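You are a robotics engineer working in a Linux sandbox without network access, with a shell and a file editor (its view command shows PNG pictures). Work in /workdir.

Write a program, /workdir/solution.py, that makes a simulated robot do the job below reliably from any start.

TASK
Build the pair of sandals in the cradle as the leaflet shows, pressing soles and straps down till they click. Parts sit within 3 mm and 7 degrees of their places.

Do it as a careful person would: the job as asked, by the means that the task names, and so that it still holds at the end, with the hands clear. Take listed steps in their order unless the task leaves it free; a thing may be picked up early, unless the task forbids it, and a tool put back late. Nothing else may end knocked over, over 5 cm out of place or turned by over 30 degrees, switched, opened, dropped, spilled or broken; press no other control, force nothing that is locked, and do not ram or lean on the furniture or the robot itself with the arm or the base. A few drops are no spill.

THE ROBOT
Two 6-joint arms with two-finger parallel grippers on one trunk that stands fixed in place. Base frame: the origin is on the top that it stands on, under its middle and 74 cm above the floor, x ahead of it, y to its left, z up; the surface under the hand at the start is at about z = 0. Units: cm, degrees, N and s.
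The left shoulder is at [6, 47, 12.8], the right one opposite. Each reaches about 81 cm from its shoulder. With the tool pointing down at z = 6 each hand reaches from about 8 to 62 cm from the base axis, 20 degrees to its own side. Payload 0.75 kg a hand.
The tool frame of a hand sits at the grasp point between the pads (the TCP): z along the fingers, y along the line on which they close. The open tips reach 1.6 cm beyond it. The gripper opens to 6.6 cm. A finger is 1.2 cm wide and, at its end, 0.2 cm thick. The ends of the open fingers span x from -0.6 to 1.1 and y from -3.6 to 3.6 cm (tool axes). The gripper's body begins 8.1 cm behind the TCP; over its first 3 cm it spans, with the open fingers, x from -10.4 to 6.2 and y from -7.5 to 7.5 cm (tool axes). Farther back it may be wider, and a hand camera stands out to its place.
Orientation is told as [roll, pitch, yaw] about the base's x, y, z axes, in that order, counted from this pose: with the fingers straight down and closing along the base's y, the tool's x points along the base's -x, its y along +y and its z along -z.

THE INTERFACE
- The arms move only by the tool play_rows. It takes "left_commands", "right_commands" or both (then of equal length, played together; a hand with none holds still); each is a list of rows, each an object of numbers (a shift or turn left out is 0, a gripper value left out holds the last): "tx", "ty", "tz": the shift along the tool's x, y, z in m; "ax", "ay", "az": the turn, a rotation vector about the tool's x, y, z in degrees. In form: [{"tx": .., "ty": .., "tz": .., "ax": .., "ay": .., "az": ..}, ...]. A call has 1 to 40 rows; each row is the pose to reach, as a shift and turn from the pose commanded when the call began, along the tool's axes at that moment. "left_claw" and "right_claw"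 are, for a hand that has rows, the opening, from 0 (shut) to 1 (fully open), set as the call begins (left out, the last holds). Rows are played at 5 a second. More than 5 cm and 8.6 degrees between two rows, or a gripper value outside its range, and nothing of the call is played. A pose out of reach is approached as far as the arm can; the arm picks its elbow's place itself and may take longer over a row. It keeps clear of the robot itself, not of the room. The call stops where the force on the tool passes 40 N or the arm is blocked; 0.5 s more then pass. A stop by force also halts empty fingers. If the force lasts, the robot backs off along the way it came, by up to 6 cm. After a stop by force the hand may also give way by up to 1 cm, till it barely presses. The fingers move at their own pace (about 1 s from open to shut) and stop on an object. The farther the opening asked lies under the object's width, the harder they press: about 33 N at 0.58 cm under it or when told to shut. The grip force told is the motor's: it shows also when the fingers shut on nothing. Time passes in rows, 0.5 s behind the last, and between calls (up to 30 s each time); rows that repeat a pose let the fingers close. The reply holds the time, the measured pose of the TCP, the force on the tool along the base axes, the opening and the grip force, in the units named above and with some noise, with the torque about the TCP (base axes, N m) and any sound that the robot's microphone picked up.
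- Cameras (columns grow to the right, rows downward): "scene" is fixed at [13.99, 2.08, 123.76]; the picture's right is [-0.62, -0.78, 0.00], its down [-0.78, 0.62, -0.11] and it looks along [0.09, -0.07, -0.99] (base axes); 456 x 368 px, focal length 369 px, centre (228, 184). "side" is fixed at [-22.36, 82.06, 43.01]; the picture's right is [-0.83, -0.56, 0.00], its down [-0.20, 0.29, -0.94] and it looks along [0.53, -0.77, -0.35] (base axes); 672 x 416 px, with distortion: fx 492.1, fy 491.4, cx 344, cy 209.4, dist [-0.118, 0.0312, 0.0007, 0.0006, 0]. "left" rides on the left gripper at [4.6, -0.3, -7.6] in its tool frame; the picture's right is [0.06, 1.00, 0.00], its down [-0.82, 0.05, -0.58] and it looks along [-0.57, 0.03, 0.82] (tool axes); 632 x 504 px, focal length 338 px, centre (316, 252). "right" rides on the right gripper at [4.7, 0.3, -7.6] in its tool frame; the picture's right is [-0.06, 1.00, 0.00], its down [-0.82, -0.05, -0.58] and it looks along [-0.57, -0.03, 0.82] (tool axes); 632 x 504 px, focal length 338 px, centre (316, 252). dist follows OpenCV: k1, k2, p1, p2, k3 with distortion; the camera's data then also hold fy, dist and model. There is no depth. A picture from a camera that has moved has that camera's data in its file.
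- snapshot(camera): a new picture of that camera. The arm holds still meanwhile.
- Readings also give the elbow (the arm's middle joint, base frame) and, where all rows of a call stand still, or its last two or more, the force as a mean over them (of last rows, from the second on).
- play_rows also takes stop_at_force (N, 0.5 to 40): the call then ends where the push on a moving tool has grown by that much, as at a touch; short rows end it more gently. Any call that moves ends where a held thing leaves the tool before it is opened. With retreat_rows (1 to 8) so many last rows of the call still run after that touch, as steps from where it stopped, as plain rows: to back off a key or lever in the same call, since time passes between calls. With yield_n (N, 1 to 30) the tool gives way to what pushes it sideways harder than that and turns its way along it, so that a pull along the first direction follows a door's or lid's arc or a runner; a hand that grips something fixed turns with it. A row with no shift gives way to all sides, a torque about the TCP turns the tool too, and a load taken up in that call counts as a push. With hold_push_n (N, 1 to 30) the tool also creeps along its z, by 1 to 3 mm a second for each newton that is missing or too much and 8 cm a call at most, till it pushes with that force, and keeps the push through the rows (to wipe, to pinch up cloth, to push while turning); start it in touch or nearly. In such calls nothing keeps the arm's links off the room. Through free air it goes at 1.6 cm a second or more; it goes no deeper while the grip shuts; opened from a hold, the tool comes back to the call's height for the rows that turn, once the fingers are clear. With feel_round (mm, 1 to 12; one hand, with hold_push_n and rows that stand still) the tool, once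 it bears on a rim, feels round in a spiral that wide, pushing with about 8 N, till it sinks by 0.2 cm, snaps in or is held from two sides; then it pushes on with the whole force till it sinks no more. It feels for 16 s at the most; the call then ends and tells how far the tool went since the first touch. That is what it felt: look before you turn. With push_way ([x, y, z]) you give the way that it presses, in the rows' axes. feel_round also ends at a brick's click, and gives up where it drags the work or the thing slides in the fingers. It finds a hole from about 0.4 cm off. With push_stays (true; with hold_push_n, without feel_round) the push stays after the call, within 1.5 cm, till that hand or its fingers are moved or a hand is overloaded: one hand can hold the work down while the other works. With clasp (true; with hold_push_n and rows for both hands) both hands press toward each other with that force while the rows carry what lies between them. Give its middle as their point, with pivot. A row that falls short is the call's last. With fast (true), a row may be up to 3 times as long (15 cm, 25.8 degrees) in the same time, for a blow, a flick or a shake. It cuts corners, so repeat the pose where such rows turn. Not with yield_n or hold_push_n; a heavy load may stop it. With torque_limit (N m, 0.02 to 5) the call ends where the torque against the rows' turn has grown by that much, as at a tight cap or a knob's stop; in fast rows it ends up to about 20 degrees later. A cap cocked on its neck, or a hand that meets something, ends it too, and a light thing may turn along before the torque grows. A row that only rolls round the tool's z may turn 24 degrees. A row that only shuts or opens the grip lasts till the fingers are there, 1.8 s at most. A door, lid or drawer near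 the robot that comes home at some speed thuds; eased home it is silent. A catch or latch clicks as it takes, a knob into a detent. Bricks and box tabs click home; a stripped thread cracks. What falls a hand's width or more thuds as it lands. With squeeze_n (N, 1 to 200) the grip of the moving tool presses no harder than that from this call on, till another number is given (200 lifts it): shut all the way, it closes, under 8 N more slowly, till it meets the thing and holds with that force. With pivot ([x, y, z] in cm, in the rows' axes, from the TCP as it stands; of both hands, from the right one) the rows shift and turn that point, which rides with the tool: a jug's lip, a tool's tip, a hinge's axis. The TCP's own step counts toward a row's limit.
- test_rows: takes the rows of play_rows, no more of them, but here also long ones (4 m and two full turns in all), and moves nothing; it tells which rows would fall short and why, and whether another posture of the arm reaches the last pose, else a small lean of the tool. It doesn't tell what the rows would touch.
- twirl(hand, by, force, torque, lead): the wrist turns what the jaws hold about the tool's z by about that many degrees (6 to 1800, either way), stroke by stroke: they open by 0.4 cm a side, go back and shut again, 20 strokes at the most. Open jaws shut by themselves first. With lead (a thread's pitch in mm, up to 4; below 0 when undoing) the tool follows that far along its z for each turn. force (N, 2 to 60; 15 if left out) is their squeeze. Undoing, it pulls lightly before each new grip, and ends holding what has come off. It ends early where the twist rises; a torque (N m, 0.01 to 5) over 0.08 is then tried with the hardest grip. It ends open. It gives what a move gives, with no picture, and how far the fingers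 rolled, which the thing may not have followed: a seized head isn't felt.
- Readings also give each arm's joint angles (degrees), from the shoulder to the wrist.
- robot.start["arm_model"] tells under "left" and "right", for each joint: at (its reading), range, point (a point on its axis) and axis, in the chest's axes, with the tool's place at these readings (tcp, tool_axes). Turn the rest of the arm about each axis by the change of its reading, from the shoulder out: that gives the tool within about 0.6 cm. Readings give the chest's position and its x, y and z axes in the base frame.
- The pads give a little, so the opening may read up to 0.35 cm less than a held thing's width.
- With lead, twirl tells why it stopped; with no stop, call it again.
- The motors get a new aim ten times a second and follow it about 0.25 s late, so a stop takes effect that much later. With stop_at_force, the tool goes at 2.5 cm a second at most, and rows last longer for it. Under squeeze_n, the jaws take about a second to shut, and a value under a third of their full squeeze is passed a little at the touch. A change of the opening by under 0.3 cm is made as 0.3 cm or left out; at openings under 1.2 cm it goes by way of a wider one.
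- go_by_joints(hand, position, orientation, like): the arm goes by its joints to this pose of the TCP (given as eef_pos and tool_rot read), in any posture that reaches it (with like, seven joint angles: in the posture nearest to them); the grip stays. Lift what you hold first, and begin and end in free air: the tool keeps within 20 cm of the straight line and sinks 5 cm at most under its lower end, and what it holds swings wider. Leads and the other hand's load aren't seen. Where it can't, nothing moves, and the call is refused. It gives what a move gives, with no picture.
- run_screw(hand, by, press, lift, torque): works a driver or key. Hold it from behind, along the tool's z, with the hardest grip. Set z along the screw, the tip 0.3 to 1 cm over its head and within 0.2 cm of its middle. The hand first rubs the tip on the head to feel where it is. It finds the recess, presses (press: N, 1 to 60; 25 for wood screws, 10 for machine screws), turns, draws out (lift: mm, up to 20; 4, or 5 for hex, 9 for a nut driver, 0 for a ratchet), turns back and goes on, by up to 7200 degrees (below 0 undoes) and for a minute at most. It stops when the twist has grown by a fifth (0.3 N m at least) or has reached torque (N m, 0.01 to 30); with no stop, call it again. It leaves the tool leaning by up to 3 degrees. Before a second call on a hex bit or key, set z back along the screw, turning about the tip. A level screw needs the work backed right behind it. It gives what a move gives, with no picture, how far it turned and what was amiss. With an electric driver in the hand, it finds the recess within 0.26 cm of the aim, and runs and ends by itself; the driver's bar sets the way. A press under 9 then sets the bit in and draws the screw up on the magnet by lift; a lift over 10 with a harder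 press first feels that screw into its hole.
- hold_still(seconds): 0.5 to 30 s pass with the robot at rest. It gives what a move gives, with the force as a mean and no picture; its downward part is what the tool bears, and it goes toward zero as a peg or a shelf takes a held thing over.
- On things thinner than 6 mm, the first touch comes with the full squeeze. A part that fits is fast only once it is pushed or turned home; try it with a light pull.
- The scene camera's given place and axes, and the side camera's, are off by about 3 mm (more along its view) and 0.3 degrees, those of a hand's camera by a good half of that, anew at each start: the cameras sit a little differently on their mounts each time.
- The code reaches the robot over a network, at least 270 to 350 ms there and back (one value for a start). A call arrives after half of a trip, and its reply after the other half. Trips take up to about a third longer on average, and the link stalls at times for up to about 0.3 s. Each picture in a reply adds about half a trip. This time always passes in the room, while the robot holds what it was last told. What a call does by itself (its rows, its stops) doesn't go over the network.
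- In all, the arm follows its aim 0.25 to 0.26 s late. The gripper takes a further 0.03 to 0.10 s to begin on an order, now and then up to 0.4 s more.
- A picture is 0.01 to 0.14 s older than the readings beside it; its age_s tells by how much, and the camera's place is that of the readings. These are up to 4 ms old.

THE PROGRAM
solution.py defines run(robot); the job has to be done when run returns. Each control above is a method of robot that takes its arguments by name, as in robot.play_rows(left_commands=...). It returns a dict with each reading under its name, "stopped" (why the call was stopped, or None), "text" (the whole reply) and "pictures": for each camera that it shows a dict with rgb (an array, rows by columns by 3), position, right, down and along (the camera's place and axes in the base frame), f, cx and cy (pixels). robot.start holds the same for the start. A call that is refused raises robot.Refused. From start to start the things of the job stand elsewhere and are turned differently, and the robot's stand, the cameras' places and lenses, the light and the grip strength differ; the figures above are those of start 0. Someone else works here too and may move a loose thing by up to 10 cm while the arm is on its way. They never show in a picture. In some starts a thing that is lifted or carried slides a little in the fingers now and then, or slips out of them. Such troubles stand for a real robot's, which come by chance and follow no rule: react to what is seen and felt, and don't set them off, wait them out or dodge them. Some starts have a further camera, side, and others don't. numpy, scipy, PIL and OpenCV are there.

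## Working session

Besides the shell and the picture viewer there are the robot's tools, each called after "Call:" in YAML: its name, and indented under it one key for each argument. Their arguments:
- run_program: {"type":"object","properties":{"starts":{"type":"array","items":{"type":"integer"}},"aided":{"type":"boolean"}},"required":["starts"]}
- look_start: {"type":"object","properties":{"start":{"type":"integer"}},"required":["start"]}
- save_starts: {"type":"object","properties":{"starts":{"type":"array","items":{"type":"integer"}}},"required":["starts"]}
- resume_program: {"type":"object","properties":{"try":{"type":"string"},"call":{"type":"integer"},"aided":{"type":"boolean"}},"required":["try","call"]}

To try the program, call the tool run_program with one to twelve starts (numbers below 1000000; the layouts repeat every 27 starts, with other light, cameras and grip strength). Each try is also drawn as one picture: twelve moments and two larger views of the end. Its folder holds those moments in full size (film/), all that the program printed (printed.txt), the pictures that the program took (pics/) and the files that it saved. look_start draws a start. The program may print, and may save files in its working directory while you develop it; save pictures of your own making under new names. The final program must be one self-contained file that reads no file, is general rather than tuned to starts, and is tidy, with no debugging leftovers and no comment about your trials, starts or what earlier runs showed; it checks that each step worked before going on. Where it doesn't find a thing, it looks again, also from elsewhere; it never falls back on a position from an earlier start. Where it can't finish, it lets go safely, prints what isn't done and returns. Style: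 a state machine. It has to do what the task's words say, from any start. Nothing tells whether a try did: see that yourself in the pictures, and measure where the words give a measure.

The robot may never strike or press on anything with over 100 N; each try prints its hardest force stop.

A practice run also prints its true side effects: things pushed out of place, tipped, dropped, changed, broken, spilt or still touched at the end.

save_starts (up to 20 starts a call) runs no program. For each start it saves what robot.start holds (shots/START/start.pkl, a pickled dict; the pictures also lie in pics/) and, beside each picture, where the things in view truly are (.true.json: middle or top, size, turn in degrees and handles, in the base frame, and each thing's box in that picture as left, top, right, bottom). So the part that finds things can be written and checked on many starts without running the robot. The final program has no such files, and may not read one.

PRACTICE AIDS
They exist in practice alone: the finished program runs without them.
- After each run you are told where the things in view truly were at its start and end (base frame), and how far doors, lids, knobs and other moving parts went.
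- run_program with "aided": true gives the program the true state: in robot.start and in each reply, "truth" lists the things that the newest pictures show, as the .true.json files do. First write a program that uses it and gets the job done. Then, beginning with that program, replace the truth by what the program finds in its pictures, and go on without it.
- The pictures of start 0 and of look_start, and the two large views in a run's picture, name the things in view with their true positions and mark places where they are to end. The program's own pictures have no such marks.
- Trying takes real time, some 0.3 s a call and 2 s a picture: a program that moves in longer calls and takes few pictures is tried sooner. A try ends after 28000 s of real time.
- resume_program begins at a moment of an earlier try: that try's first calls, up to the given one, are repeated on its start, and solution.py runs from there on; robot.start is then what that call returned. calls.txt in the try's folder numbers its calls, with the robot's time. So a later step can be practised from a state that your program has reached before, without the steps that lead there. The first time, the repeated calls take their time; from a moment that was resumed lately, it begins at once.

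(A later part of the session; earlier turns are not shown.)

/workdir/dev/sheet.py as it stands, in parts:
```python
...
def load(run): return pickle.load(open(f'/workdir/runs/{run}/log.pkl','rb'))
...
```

```bash
cd /workdir; python3 -c "
import pickle,numpy as np,glob
np.set_printoptions(precision=2,suppress=True,linewidth=200)
for r in sorted(glob.glob('runs/*'))[-3:]:
  L=pickle.load(open(r+'/log.pkl','rb')); print(r,[l[5] for l in L if l[5]])
  for i,l in enumerate(L):
    if l[6]=='dither':
      G=L[i-12:i]; S=np.array([np.sign(G[k+1][1]-G[k][1]) for k in range(0,12,3)]); E=np.array([G[k+1][1]-G[k+1][2] for k in range(0,12,3)]); W=np.array([G[k+2][1]-G[k+2][2] for k in range(0,12,3)])
      if l[0]=='left' or r[-1]=='0': print(l[0][0],'sag',E.mean(0),'band',(E*S).mean(0),'rep',np.abs(E-E.mean(0)-S*(E*S).mean(0)).max(0),'creep',((E-W)*S).mean(0),'dith',l[1]-l[2]-E.mean(0))
" | sed 's/  */ /g; s/0\././g'
```

```text
runs/006_start0 []
l sag [-.13 -.47 -.57 .02 -.03 -.2 ] band [.29 .47 .4 .18 .07 .28] rep [.08 .02 .15 .1 .18 .34] creep [-.01 .03 .07 .02 .02 . ] dith [ .31 -.29 -.08 -.16 .24 .4 ]
l sag [-.03 -1.29 -.4 -.02 -.05 -.02] band [.34 .75 .5 .17 .13 .34] rep [.03 .14 .22 .14 .17 .05] creep [ .03 .12 .19 .04 .08 -.01] dith [ .08 .5 -.93 .11 .05 .06]
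l sag [-.14 -1.14 -.67 -.11 .03 -.35] band [.24 .74 .48 .19 .31 .33] rep [.13 .2 .34 .1 .15 .14] creep [.02 .14 .15 .11 .18 .02] dith [ .04 -.12 .29 -.22 -.15 .26]
l sag [-.07 -1.06 -.91 .11 .17 -.09] band [.33 .68 .63 .24 .11 .42] rep [.06 .18 .22 .2 .23 .33] creep [.01 .08 .07 .1 .08 .02] dith [ .16 .11 -.32 -.35 -.17 .3 ]
l sag [-.15 -.46 -.59 . -.08 -.12] band [.38 .4 .54 .22 .05 .44] rep [.22 .07 .12 .12 .11 .34] creep [-.01 .07 .09 .07 .05 -.01] dith [ .19 -.12 -.22 . .16 .26]
r sag [ .04 -.48 -.66 -.04 .08 .07] band [.23 .23 .4 .23 .07 .4 ] rep [.11 .13 .24 .03 .24 .13] creep [.03 .04 .09 .01 .02 .07] dith [-.05 .08 -. .09 -.29 -.29]
r sag [ .05 -1.03 -.51 -.07 -.19 .09] band [.18 .74 .27 .19 .14 .39] rep [.15 .09 .16 .13 .28 .06] creep [.03 .05 .04 .07 .08 .01] dith [ .02 .13 -.3 .02 .07 -.1 ]
r sag [ .06 -1.1 -.46 -.3 .05 .15] band [.11 .73 .48 .13 .01 .33] rep [.12 .17 .2 .09 .15 .06] creep [ .01 .08 .11 .08 -.01 .11] dith [-.04 -.17 -.46 .04 -.04 -.2 ]
r sag [ .03 -1.08 -.76 .05 .04 -.05] band [.24 .81 .76 .16 .31 .35] rep [.06 .15 .18 .1 .38 .11] creep [.02 .07 .07 .12 .09 .08] dith [ .08 .28 -.24 -.02 .04 .21]
r sag [-.02 -.55 -.49 -.02 .04 .02] band [.42 .45 .45 .15 .13 .06] rep [.03 .09 .12 .07 .11 .04] creep [ .07 .03 .14 .03 .09 -.01] dith [-.26 -.14 .22 .1 -.34 -.52]
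runs/006_start1 []
l sag [ .16 -.44 -.61 -.07 .08 .17] band [.36 .4 .54 .24 .23 .33] rep [.08 .07 .04 .06 .08 .1 ] creep [.04 .06 .1 .07 .12 .03] dith [-.19 -.05 .05 .12 -.3 -.1 ]
l sag [-.02 -1.19 -.51 .1 -.06 .05] band [.24 .73 .5 .21 .2 .32] rep [.05 .06 .1 .1 .01 .04] creep [.01 .02 .04 .02 .08 .01] dith [ .01 .08 .1 -.02 -.3 -.16]
l sag [-.04 -1.04 -.59 -.23 .01 .06] band [.23 .73 .42 .22 .16 .28] rep [.04 .04 .13 .11 .04 .17] creep [ .01 .05 .08 .05 .06 -.01] dith [-.07 .14 .02 -.01 .23 -.11]
l sag [ .03 -1.07 -.82 -.07 .1 .13] band [.15 .64 .57 .17 .01 .37] rep [.08 .11 .28 .17 .25 .14] creep [-. .03 .14 .02 .07 -. ] dith [-.04 .1 -.12 -.13 -.2 -.03]
l sag [-.03 -.5 -.58 -.07 .06 -.13] band [.19 .28 .33 .23 .09 .21] rep [.16 .06 .04 .11 .21 .21] creep [.01 . .03 .09 .11 .02] dith [-.21 .09 -.23 .01 -.06 -.09]
runs/006_start2 []
l sag [ .05 -.5 -.54 -.03 -.05 -.1 ] band [.42 .39 .49 .29 .16 .36] rep [.17 .18 .18 .13 .16 .23] creep [.08 .06 .1 .1 .11 .02] dith [-.22 -.06 .19 -.06 -.38 -.27]
l sag [-.05 -1.19 -.58 .01 -.03 -.11] band [.28 .73 .48 .19 .14 .29] rep [.05 .08 .18 .03 .23 .13] creep [ .03 .06 .1 .05 -.01 .01] dith [ .04 .1 -.06 -.16 .1 .04]
l sag [-.05 -1.07 -.65 -.27 -.02 -.05] band [.24 .75 .45 .22 .16 .47] rep [.04 .03 .08 .04 .11 .31] creep [.03 .09 .15 .08 .08 .04] dith [-.03 -.07 .07 -.17 -.42 -.03]
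l sag [-.03 -1.16 -.72 .03 .03 -.08] band [.24 .83 .61 .18 .25 .44] rep [.03 .08 .16 .07 .11 .19] creep [-.01 .05 .11 .04 -.03 .04] dith [-.08 -.06 .04 -.22 -.13 .07]
l sag [-.08 -.55 -.53 . -.03 -.1 ] band [.26 .49 .54 .19 .2 .26] rep [.07 .23 .24 .1 .08 .14] creep [.01 .04 .06 .09 .09 .03] dith [-.08 -.01 -.09 -.12 .08 -.02]
```

```bash
cd /workdir; ls; wc -l dev/*.py; cat dev/kin.py
```

```text
dev
pics
runs
shots
solution.py
start0
tab.py
  124 dev/ba.py
   23 dev/ba1.py
   14 dev/ba2.py
   43 dev/ba3.py
   23 dev/ba4.py
   12 dev/crop.py
  121 dev/eng.py
   13 dev/fing.py
   53 dev/fing2.py
   17 dev/hy.py
   26 dev/init.py
   85 dev/kin.py
   73 dev/mod.py
   15 dev/rect.py
   12 dev/sheet.py
  654 total
import numpy as np
from scipy.spatial.transform import Rotation as Rot
R0=np.diag([-1.,1.,-1.])
def rv(v): return Rot.from_rotvec(np.asarray(v,float),degrees=True).as_matrix()
def vr(R): return Rot.from_matrix(R).as_rotvec(degrees=True)
def T(R=None,p=(0,0,0)):
    M=np.eye(4)
    if R is not None: M[:3,:3]=R
    M[:3,3]=p; return M
def inv(M): return T(M[:3,:3].T,-M[:3,:3].T@M[:3,3])
def rpy(a): return Rot.from_euler('xyz',a,degrees=True).as_matrix()@R0
def torpy(R): return Rot.from_matrix(R@R0).as_euler('xyz',degrees=True)
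Rx=lambda a: rv([a,0,0]); Ry=lambda a: rv([0,a,0]); Rz=lambda a: rv([0,0,a])
SG={'left':-1,'right':1}
SH={'left':np.array([6,47,12.8]),'right':np.array([6,-47,12.8])}
LO=np.array([-175,-104,2,-175,-105,-175.]);HI=np.array([175,70,178,175,126,175.])
def fk(h,q):
    s=SG[h]
    R=Rz(s*q[0])@Ry(q[1]); p=SH[h]+R@[6,0,30]
    R=R@Ry(q[2]-90); p=p+R@[30,0,0]
    R=R@Rx(s*q[3])@Ry(q[4])@Rx(s*q[5]); p=p+R@[19.97,0,0]
    return T(R@np.array([[0,0,1],[0,1,0],[-1,0,0.]]),p)
def ik(h,M,flip=False):
    s=SG[h]; w=M[:3,3]-19.97*M[:3,2]-SH[h]
    a=np.degrees(np.arctan2(w[1],w[0])); r=np.hypot(w[0],w[1]); d=np.hypot(r,w[2]); L=np.hypot(6,30)
    if d>L+30-1e-3: return None
    al=np.degrees(np.arccos((L*L+d*d-900)/(2*L*d))); be=np.degrees(np.arccos((L*L+900-d*d)/(2*L*30)))
    off=np.degrees(np.arctan2(6,30))
    q2=np.degrees(np.arctan2(r,w[2]))-al-off; q3=180-be+off
    W=(Rz(a)@Ry(q2+q3-90)).T@M[:3,:3]@np.array([[0,0,1],[0,1,0],[-1,0,0.]]).T
    e=Rot.from_matrix(W).as_euler('XYX',degrees=True)
    if flip: e=np.array([(e[0]+360)%360-180,-e[1],(e[2]+360)%360-180])
    return np.array([s*a,q2,q3,s*e[0],e[1],s*e[2]])
class Bot:
    def __init__(s,robot):
        s.r=robot; s.last=robot.start; s.log=[]; s.n=0
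    def pose(s,h): return T(rpy(s.last[h+'_tool_rot']),s.last[h+'_eef_pos'])
    def q(s,h): return np.array(s.last[h+'_joint angles'])[[0,1,3,4,5,6]]
    def rows(s,h,Ms,base=None,claw=None,**kw):
        base=s.pose(h) if base is None else base
        out=[]
        for M in Ms:
            D=inv(base)@M; a=vr(D[:3,:3]); p=D[:3,3]/100
            out.append(dict(tx=p[0],ty=p[1],tz=p[2],ax=a[0],ay=a[1],az=a[2]))
        out=[{k:float(v) for k,v in r.items()} for r in out]
        k={h+'_commands':out}
        if claw is not None: k[h+'_claw']=claw
        s.last=s.r.play_rows(**k,**kw); s.n+=1
        return s.last
    def line(s,A,B,step=3.,turn=7.):
        a=vr(A[:3,:3].T@B[:3,:3]); n=int(max(1,np.ceil(np.linalg.norm(B[:3,3]-A[:3,3])/step),np.ceil(np.linalg.norm(a)/turn)))
        return [T(A[:3,:3]@rv(a*k/n),A[:3,3]+(B[:3,3]-A[:3,3])*k/n) for k in range(1,n+1)]
    def move(s,h,M,fix=1,step=3.,**kw):
        L=s.line(s.pose(h),M,step)
        base=s.pose(h)
        while L:
            s.rows(h,L[:40],base,**kw); base=L[:40][-1]; L=L[40:]
        if s.last['stopped']: print('STOP',s.last['stopped']); return s.last
        for i in range(fix): s.rows(h,s.line(s.pose(h),M))
        return s.last
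    def snap(s,c,tag=''):
        r=s.r.snapshot(camera=c); s.n+=1; p=r['pictures'][c]
        s.log.append(dict(cam=c,tag=tag,pic=p,read={k:v for k,v in s.last.items() if k not in('pictures','text','truth')},truth=r.get('truth')))
        return p
    def save(s):
        import pickle; pickle.dump(s.log,open('log.pkl','wb'))
CAM={'left':np.array([4.6,-.3,-7.6]),'right':np.array([4.7,.3,-7.6])}
def look(target,dist,az,el,roll=0):
    """tool pose whose camera looks at target, heading az, el degrees off the vertical"""
    R=Rz(az)@Ry(-el)@Rz(roll)@Ry(35)@R0
    along=R@np.array([-.57,0,.82]); c=np.array(target)-dist*along
    return T(R,c-R@[4.65,0,-7.6])
def jgo(b,h,M,fix=0,claw=None):
    q=ik(h,M)
    if q is None or (q<LO).any() or (q>HI).any(): print('skip',M[:3,3],q); return False
    A=b.pose(h); q0=b.q(h); n=int(np.ceil(max(np.abs(q-q0).max()/4,np.linalg.norm(M[:3,3]-A[:3,3])/2.5,1)))
    Ms=[]
    for k in range(1,n+1):
        P=fk(h,q0+(q-q0)*k/n); P[2,3]=max(P[2,3],min(A[2,3],M[2,3])); Ms.append(P)
    base=fk(h,q0)
    while Ms:
        b.rows(h,Ms[:20],base,claw=claw); base=Ms[:20][-1]; Ms=Ms[20:]
        if b.last['stopped']: print(b.last['stopped']); break
    for i in range(fix): b.rows(h,b.line(b.pose(h),M))
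    return True
```

```bash
cd /workdir; cat dev/eng.py; cat dev/mod.py
```

```text
import numpy as np, cv2
from kin import *
from scipy.interpolate import CubicSpline
def unit(v): return v/np.maximum(np.linalg.norm(v,axis=-1,keepdims=True),1e-12)
def put(M,P): return np.asarray(P,float)@M[:3,:3].T+M[:3,3]
def circle(x,y,r,n=20):
    a=np.arange(n)*2*np.pi/n; return np.c_[x+r*np.cos(a),y+r*np.sin(a)]
def box(x0,x1,y0,y1): return np.array([[x0,y0],[x1,y0],[x1,y1],[x0,y1]],float)
def at(ring,w): return np.c_[ring,np.broadcast_to(w,len(ring))]
def ccw(r):
    return r if np.sum(r[:,0]*np.roll(r[:,1],-1)-r[:,1]*np.roll(r[:,0],-1))>0 else r[::-1]
class Shape:
    def __init__(s,name): s.name=name; s.seg=[]; s.raw=[]
    def loft(s,rings,paint,frame=np.eye(4),hole=False,foot=True,walls=True,skip=None):
        rings=np.array(rings,float); r=rings[0]
        if (np.sum(r[:,0]*np.roll(r[:,1],-1)-r[:,1]*np.roll(r[:,0],-1))>0)==hole: rings=rings[:,::-1]
        nxt=np.roll(rings,-1,1); n=rings.shape[1]
        wall=unit(np.cross((nxt-rings)[:-1]+(nxt-rings)[1:],rings[1:]-rings[:-1]))
        up=np.tile([0,0,1.],(n,1)); faces=[-up,*wall,up]; R=frame[:3,:3]
        def add(a,b,n1,n2,kind): s.seg.append((put(frame,a),put(frame,b),n1@R.T,n2@R.T,np.full(len(a),paint),np.full(len(a),kind)))
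        for k in range(0 if foot else 1,len(rings)): add(rings[k],nxt[k],faces[k+1],faces[k],(2 if hole else 0)+(k==0))
        if walls:
            for k in range(len(rings)-1): add(rings[k],rings[k+1],wall[k],np.roll(wall[k],1,0),4)
    def mark(s,ring,z,paint):
        r=at(ring,z); up=np.tile([0,0,1.],(len(r),1)); s.seg.append((r,np.roll(r,-1,0),up,up,np.full(len(r),paint),np.full(len(r),5)))
    def solid(s,rings,lo,hi,paint,frame=np.eye(4)): s.raw.append((rings,lo,hi,paint,frame))
    def prism(s,ring,lo,hi,paint,frame=np.eye(4),holes=(),**k):
        s.loft([at(ring,lo),at(ring,hi)],paint,frame,**k)
        for h in holes: s.loft([at(h,lo),at(h,hi)],paint,frame,hole=True,walls=False)
        s.solid([ring,*holes],np.min(lo),np.max(hi),paint,frame)
    def done(s,step=.3,like=None):
        A,B,N1,N2,paint,kind=[np.concatenate(x) for x in zip(*s.seg)]
        if like is None:
            ln=np.linalg.norm(B-A,axis=1); n=np.where(ln<.08,0,np.maximum(1,np.round(ln/step))).astype(int)
            i=np.repeat(np.arange(len(A)),n); t=np.concatenate([(np.arange(k)+.5)/k for k in n if k])
            s.solids=[]
            for rings,lo,hi,pt,frame in s.raw:
                a=rings[0].min(0)-.05; b=rings[0].max(0)+.05; m=np.zeros(np.ceil((b-a)*40).astype(int)[::-1]+1,np.uint8)
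                cv2.fillPoly(m,[np.round(((r-a)*40)*16).astype(np.int32) for r in rings],1,shift=4)
                m=cv2.erode(m,np.ones((3,3),np.uint8))
                s.solids.append((inv(frame),np.r_[a,lo],np.r_[b,hi],m,pt))
        else: i,t=like.i,like.t
        s.i,s.t=i,t; s.P=A[i]+(B-A)[i]*t[:,None]; s.D=unit(B-A)[i]; s.N1=N1[i]; s.N2=N2[i]; s.paint=paint[i]; s.kind=kind[i]
        return s
    def cast(s,o,P):
        """fraction of the way from o to each P at which the body is first met (inf: not)"""
        best=np.full(len(P),np.inf)
        for Fi,a,b,m,pt in s.solids:
            oo=put(Fi,o); d=put(Fi,P)-oo; d[np.abs(d)<1e-9]=1e-9
            t0=(a-oo)/d; t1=(b-oo)/d; lo=np.maximum(np.minimum(t0,t1).max(1),0); hi=np.minimum(np.maximum(t0,t1).min(1),1)
            k=np.flatnonzero(hi>lo)
            if not len(k): continue
            n=int(np.clip(((hi-lo)[k]*np.linalg.norm(d[k,:2],axis=1)).max()/.12,3,48))
            t=lo[k,None]+(hi-lo)[k,None]*np.linspace(0,1,n)
            ix=np.rint((oo[:2]+t[...,None]*d[k,None,:2]-a[:2])*40).astype(int)
            hit=m[ix[...,1].clip(0,m.shape[0]-1),ix[...,0].clip(0,m.shape[1]-1)]>0
            best[k]=np.minimum(best[k],np.where(hit,t,np.inf).min(1))
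        return best
class View:
    def __init__(s,p,C=None):
        s.rgb=p['rgb']; s.f=p['f']; s.c=np.array([p['cx'],p['cy']])-.5
        R=np.c_[p['right'],p['down'],p['along']]; U,S,V=np.linalg.svd(R); s.C0=T(U@V,p['position']); s.C=s.C0.copy() if C is None else C
        s.img=cv2.GaussianBlur(s.rgb.astype('f4'),(0,0),.6); s.blocked=np.zeros(s.rgb.shape[:2],bool)
    def px(s,X): return X[...,:2]/np.maximum(X[...,2:],.1)*s.f+s.c
    def edges(s,shape,M,others):
        """samples of shape (at M in the camera's frame) that can be seen"""
        o=inv(M)[:3,3]; v=unit(o-shape.P); d1=(v*shape.N1).sum(1); d2=(v*shape.N2).sum(1)
        sil=d1*d2<0; crease=(d1>0)&(d2>0)&(((shape.N1*shape.N2).sum(1)<.6)|(shape.kind==5))
        X=put(M,shape.P); u=s.px(X); H,W=s.blocked.shape
        ok=(sil|crease)&(X[:,2]>2)&(u[:,0]>4)&(u[:,0]<W-5)&(u[:,1]>4)&(u[:,1]<H-5)
        k=np.flatnonzero(ok); k=k[~s.blocked[u[k,1].astype(int),u[k,0].astype(int)]]
        Q=put(M,shape.P[k]+.04*unit(shape.N1[k]+shape.N2[k])+.05*v[k]); free=np.ones(len(k),bool)
        for sh,N in others:
            Ni=inv(N); free&=np.isinf(sh.cast(Ni[:3,3],put(Ni,Q)))
        k=k[free]; t=s.px(put(M,shape.P[k]+.05*shape.D[k]))-u[k]; ln=np.linalg.norm(t,axis=1)
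        good=ln>.3*.05*s.f/X[k,2]; k=k[good]; t=unit(t[good]); n=np.c_[t[:,1],-t[:,0]]
        out=s.px(put(M,shape.P[k]+.05*unit(shape.N1[k]+shape.N2[k])))-u[k]
        n*=np.where((n*out).sum(1)<0,-1,1)[:,None]
        return k,u[k],n,sil[k],np.minimum(np.abs(d1),np.abs(d2))[k]
    def profile(s,u,n,L,img=None):
        d=np.arange(-L-1,L+1.01,.5); t=np.c_[-n[:,1],n[:,0]]; acc=0
        for e in (-1,0,1):
            p=(u[:,None]+e*t[:,None]+d[None,:,None]*n[:,None]).astype('f4'); acc=acc+cv2.remap(s.img if img is None else img,p[...,0],p[...,1],cv2.INTER_LINEAR,borderMode=cv2.BORDER_REPLICATE)
        return d,acc/3
    def peaks(s,u,n,L,K=3,floor=5):
        d,p=s.profile(u,n,L); g=p[:,2:]-p[:,:-2]; d=d[1:-1]; m=g.mean(2,keepdims=True)
        g=np.sqrt(m[...,0]**2+2*((g-m)**2).mean(2)*2)
        a,b,c=g[:,:-2],g[:,1:-1],g[:,2:]; top=(b>a)&(b>=c)&(b>floor)&(b>.25*g.max(1,keepdims=True))
        pos=d[1:-1]+.25*(a-c)/np.minimum(a-2*b+c,-1e-6)
        o=np.argsort(np.where(top,-b,0),1)[:,:K]; r=np.arange(len(u))[:,None]
        return np.where(top[r,o],pos[r,o],np.nan),b[r,o]
def draw(v,items,scale=2,occl=None):
    im=cv2.resize(np.ascontiguousarray(v.rgb[...,::-1]),None,fx=scale,fy=scale,interpolation=cv2.INTER_CUBIC)
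    Ci=inv(v.C); oth=[(sh,Ci@M) for sh,M in (occl or items)]
    for sh,M in items:
        k,u,n,sil,_=v.edges(sh,Ci@M,oth)
        for p,q in zip(u,sil): cv2.circle(im,tuple(np.round(((p+.5)*scale-.5)*8).astype(int)),8,(0,255,0) if q else (255,0,255),-1,cv2.LINE_AA,3)
    return im
TIP=np.array([[.78,.03,1.85],[-.22,0,1.77],[-2.146,.537,-3.5],[1.526,2.069,-2.2]])
_a=np.arange(10)*np.pi/5
FINGER=[np.r_[TIP,[[-2.5,.62,-4.5],[-2.5,2.6,-4.5],[2.3,.5,-2.9],[1.75,2.5,-3.0]]],
        np.array([[1.85+1.05*np.cos(a),y,-3.75+1.05*np.sin(a)] for a in _a for y in (.5,2.65)]+[[x,y,z] for x in(-2.4,2.1) for y in(.6,2.7) for z in(-4.4,-5.6)])]
def finger_mask(v,mount,op,grow=4):
    m=np.zeros(v.rgb.shape[:2],np.uint8); Ci=inv(mount)
    for e in (1,-1):
        for H in FINGER:
            X=put(Ci,(H+[0,op/2,0])*[1,e,1]); cv2.fillConvexPoly(m,cv2.convexHull(np.clip(v.px(X),-3000,3000).round().astype(np.int32)),1)
    return cv2.dilate(m,np.ones((2*grow+1,2*grow+1),np.uint8))>0
def fit_mount(v,X0,op):
    from scipy.optimize import least_squares
    P=[];D=[]
    for e in (1,-1):
        W=(TIP+[0,op/2,0])*[1,e,1]
        for a,b,t in ((0,1,np.linspace(.2,.8,8)),(1,2,np.linspace(.04,.85,25)),(0,3,np.linspace(.04,.6,18))):
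            P.append(W[a]+(W[b]-W[a])*t[:,None]); D.append(np.tile(unit(W[b]-W[a]),(len(t),1)))
    P=np.concatenate(P); D=np.concatenate(D); x=np.zeros(6); M=lambda x:X0@T(rv(x[3:]),x[:3])
    for Ls in (16,10,4,2):
        Ci=inv(M(x)); u=v.px(put(Ci,P)); t=unit(v.px(put(Ci,P+.05*D))-u); n=np.c_[t[:,1],-t[:,0]]
        pos,st=v.peaks(u,n,Ls,1,10); ok=np.isfinite(pos[:,0])&(u[:,0]>15)&(u[:,0]<617)&(u[:,1]<490); q=(u+n*pos)[ok]
        r=least_squares(lambda x:np.r_[((v.px(put(inv(M(x)),P[ok]))-q)*n[ok]).sum(1),x/[.2,.2,.3,.12,.12,.12]],x,loss='soft_l1',f_scale=.5); x=r.x
    return M(x),np.median(np.abs(r.fun))
from eng import *
WHITE,CORK,BROWN,BLUE,YELLOW,ORANGE,RED,PLATE,STEEL,WOOD=range(10)
def outline(p,n=120):
    c=np.array(p['outline']); c=np.r_[c,c[:1]]; t=np.arange(len(c))
    return CubicSpline(t,c,bc_type='periodic')(np.arange(n)*(len(c)-1)/n)
def normals(r):
    t=unit(np.roll(r,-1,0)-np.roll(r,1,0)); return np.c_[t[:,1],-t[:,0]]
def peg(s,x,y,z,r,h1,h2,r2,m):
    s.loft([at(circle(x,m*y,r,10),z),at(circle(x,m*y,r,10),z+h1),at(circle(x,m*y,r2,10),z+h2)],STEEL); s.solid([circle(x,m*y,r,10)],z,z+h2,STEEL)
def outsole(p,m):
    s=Shape('outsole'); h=p['h'][0]; s.prism(outline(p)*[1,m],0,h,WHITE)
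    for x,y in np.reshape(p['opegs'],(2,2)): peg(s,x,y,h,*p['opeg'],m)
    return s
def midsole(p,m):
    s=Shape('midsole'); h=p['h'][1]; o=outline(p)*[1,m]; s.loft([at(o,0),at(o,h)],CORK); s.solid([o],0,h,CORK)
    for x,y,half,ln in np.reshape(p['slots'],(4,4)):
        for e in (-1,1): s.mark(box(x-ln/2,x+ln/2,m*y+e*half-p['slotw'][0]/2,m*y+e*half+p['slotw'][0]/2),h,CORK)
    x,y,r=p['pocket']; s.mark(circle(x,m*y,r,28),h,CORK); peg(s,*p['mpegxy'],h,*p['mpeg'],m)
    return s
def footbed(p,m):
    s=Shape('footbed'); o=outline(p,240); o=o-normals(o)*p['inset'][0]
    N=np.reshape(p['notch'],(4,4)); ring=[]
    i=np.argmin(o[:,0]); o=np.roll(o,-i,0); j=np.argmax(o[:,0]); lo=o[:j+1]; hi=np.r_[o[j:],o[:1]][::-1]
    def side(c,e):
        pts=[]; x0=c[0,0]
        def run(a,b,n,f=lambda t:t): x=a+(b-a)*f(np.linspace(0,1,n)); return np.c_[x,np.interp(x,c[:,0],c[:,1])]
        for k,(x,y,half,ln) in enumerate(N):
            pts.append(run(x0,x-ln/2,14,lambda t:1-np.cos(t*np.pi/2)) if k==0 else run(x0,x-ln/2,4)); pts.append([[x-ln/2,y+e*half],[x+ln/2,y+e*half]]); x0=x+ln/2
        pts.append(run(x0,c[-1,0],14,lambda t:np.sin(t*np.pi/2))); return np.concatenate(pts)
    ring=np.r_[side(lo,-1),side(hi,1)[::-1][1:-1]]
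    x,y,r=p['hole']; s.prism(ring*[1,m],0,p['h'][2],BROWN,holes=[circle(x,m*y,r,28)])
    return s
def cushion(p):
    s=Shape('cushion'); r,h,r0,h0,r1,h1=p['cush']
    s.loft([at(circle(0,0,a,24),z) for a,z in ((r0,0),(r,h0),(r,h-h1),(r1,h))],BLUE); s.solid([circle(0,0,r-.06)],.05,h-.05,BLUE); return s
YZX=T(np.array([[0,0,1],[1,0,0],[0,1,0.]]))
def strap(p,name,paint):
    s=Shape(name); half=p['slots'][{'toe':14,'middle':10,'ankle':6}[name]]; th,w,tipz,tipt,tipw,ta=p['band']; c=np.reshape(p[name+'c'],(-1,2))
    c=np.r_[[[half,p[name][0]]],c,[[0,p[name][1]]]]; c=np.r_[c,c[-2::-1]*[-1,1]]
    sp=CubicSpline(np.arange(len(c)),c); t=np.linspace(0,len(c)-1,41); c=sp(t); d=unit(sp(t,1)); d[0]=[0,1]; d[-1]=[0,-1]; n=np.c_[d[:,1],-d[:,0]]
    c=np.r_[[[half,0],[half,tipz]],c,[[-half,tipz],[-half,0]]]; n=np.r_[[[1,0]]*2,n,[[-1,0]]*2]
    t=np.r_[tipt,th,np.full(41,ta),th,tipt]/2; t[[2,-3]]=th/2; x=np.r_[tipw,np.full(43,w),tipw]/2
    ring=np.r_[c+n*t[:,None],(c-n*t[:,None])[::-1]]; x=np.r_[x,x[::-1]]
    s.prism(ring,-x,x,paint,YZX); return s
def heel(p):
    s=Shape('heel'); half,th,w,tipz,tipt,tipw,H,z0,z1,lt,back,zt=p['heel']
    for e in (-1,1):
        y=np.array([tipt,th,th,-th,-th,-tipt])/2+e*half; z=[0,tipz,H,H,tipz,0]; x=np.array([tipw,w,w,w,w,tipw])/2
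        s.prism(np.c_[y,z],-x,x,RED,YZX)
    c=np.r_[[[-w/2,half]],np.reshape(p['heelc'],(-1,2)),[[back,0]]]; c=np.r_[c,c[-2::-1]*[1,-1]]
    sp=CubicSpline(np.arange(len(c)),c); t=np.linspace(0,len(c)-1,33); c=sp(t); d=unit(sp(t,1)); n=np.c_[d[:,1],-d[:,0]]
    s.prism(np.r_[c+n*lt/2,(c-n*lt/2)[::-1]],z0,z1,RED); return s
def cradle(p):
    s=Shape('cradle'); a,b,h,sx,sy,r,ri=p['plate']; s.prism(box(-a,a,-b,b),0,h,PLATE)
    for i in (-1,1):
        for j in (-1,1): s.mark(circle(i*sx,j*sy,r,12),h+.03,STEEL)
    o=outline(p,960); n=normals(o); g,th,wh=p['wall']; ends=p['ends']
    for m in (1,-1):
        S=seat(p,m)
        for e0,e1 in (ends[:2],ends[2:]):
            t=np.linspace(e0,e1,20)*960; f=lambda A:np.c_[[np.interp(t,np.arange(960),A[:,k],period=960) for k in (0,1)]].T
            ring=np.r_[f(o+n*(g+th)),f(o+n*g)[::-1]]*[1,m]
            s.prism(put(S,at(ring,0))[:,:2],h,h+wh,STEEL,foot=False,walls=False)
    return s
def seat(p,m): x,y,a=p['seat']; return T(Rz(m*a),[x,m*y,p['plate'][2]])
def rack(p,m):
    s=Shape('rack'); a,b,h,sl,sw=p['rack']; s.prism(box(-a,a,-b,b),0,h,WOOD)
    for y in p['rslots']: s.mark(box(-sl/2,sl/2,m*y-sw/2,m*y+sw/2),h,WOOD)
    x0,x1,y,w,hh,fh=p['post']; s.prism(box(x0,x1,m*y-w,m*y+w),0,hh,WOOD); s.prism(box(x1,-a,m*y-w,m*y+w),0,fh,WOOD)
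    return s
MAKE={'outsole+':lambda p:outsole(p,1),'outsole-':lambda p:outsole(p,-1),'midsole+':lambda p:midsole(p,1),'midsole-':lambda p:midsole(p,-1),
 'footbed+':lambda p:footbed(p,1),'footbed-':lambda p:footbed(p,-1),'cushion':cushion,'toe':lambda p:strap(p,'toe',YELLOW),'middle':lambda p:strap(p,'middle',ORANGE),
 'ankle':lambda p:strap(p,'ankle',RED),'heel':heel,'cradle':cradle,'rack+':lambda p:rack(p,1),'rack-':lambda p:rack(p,-1)}
```

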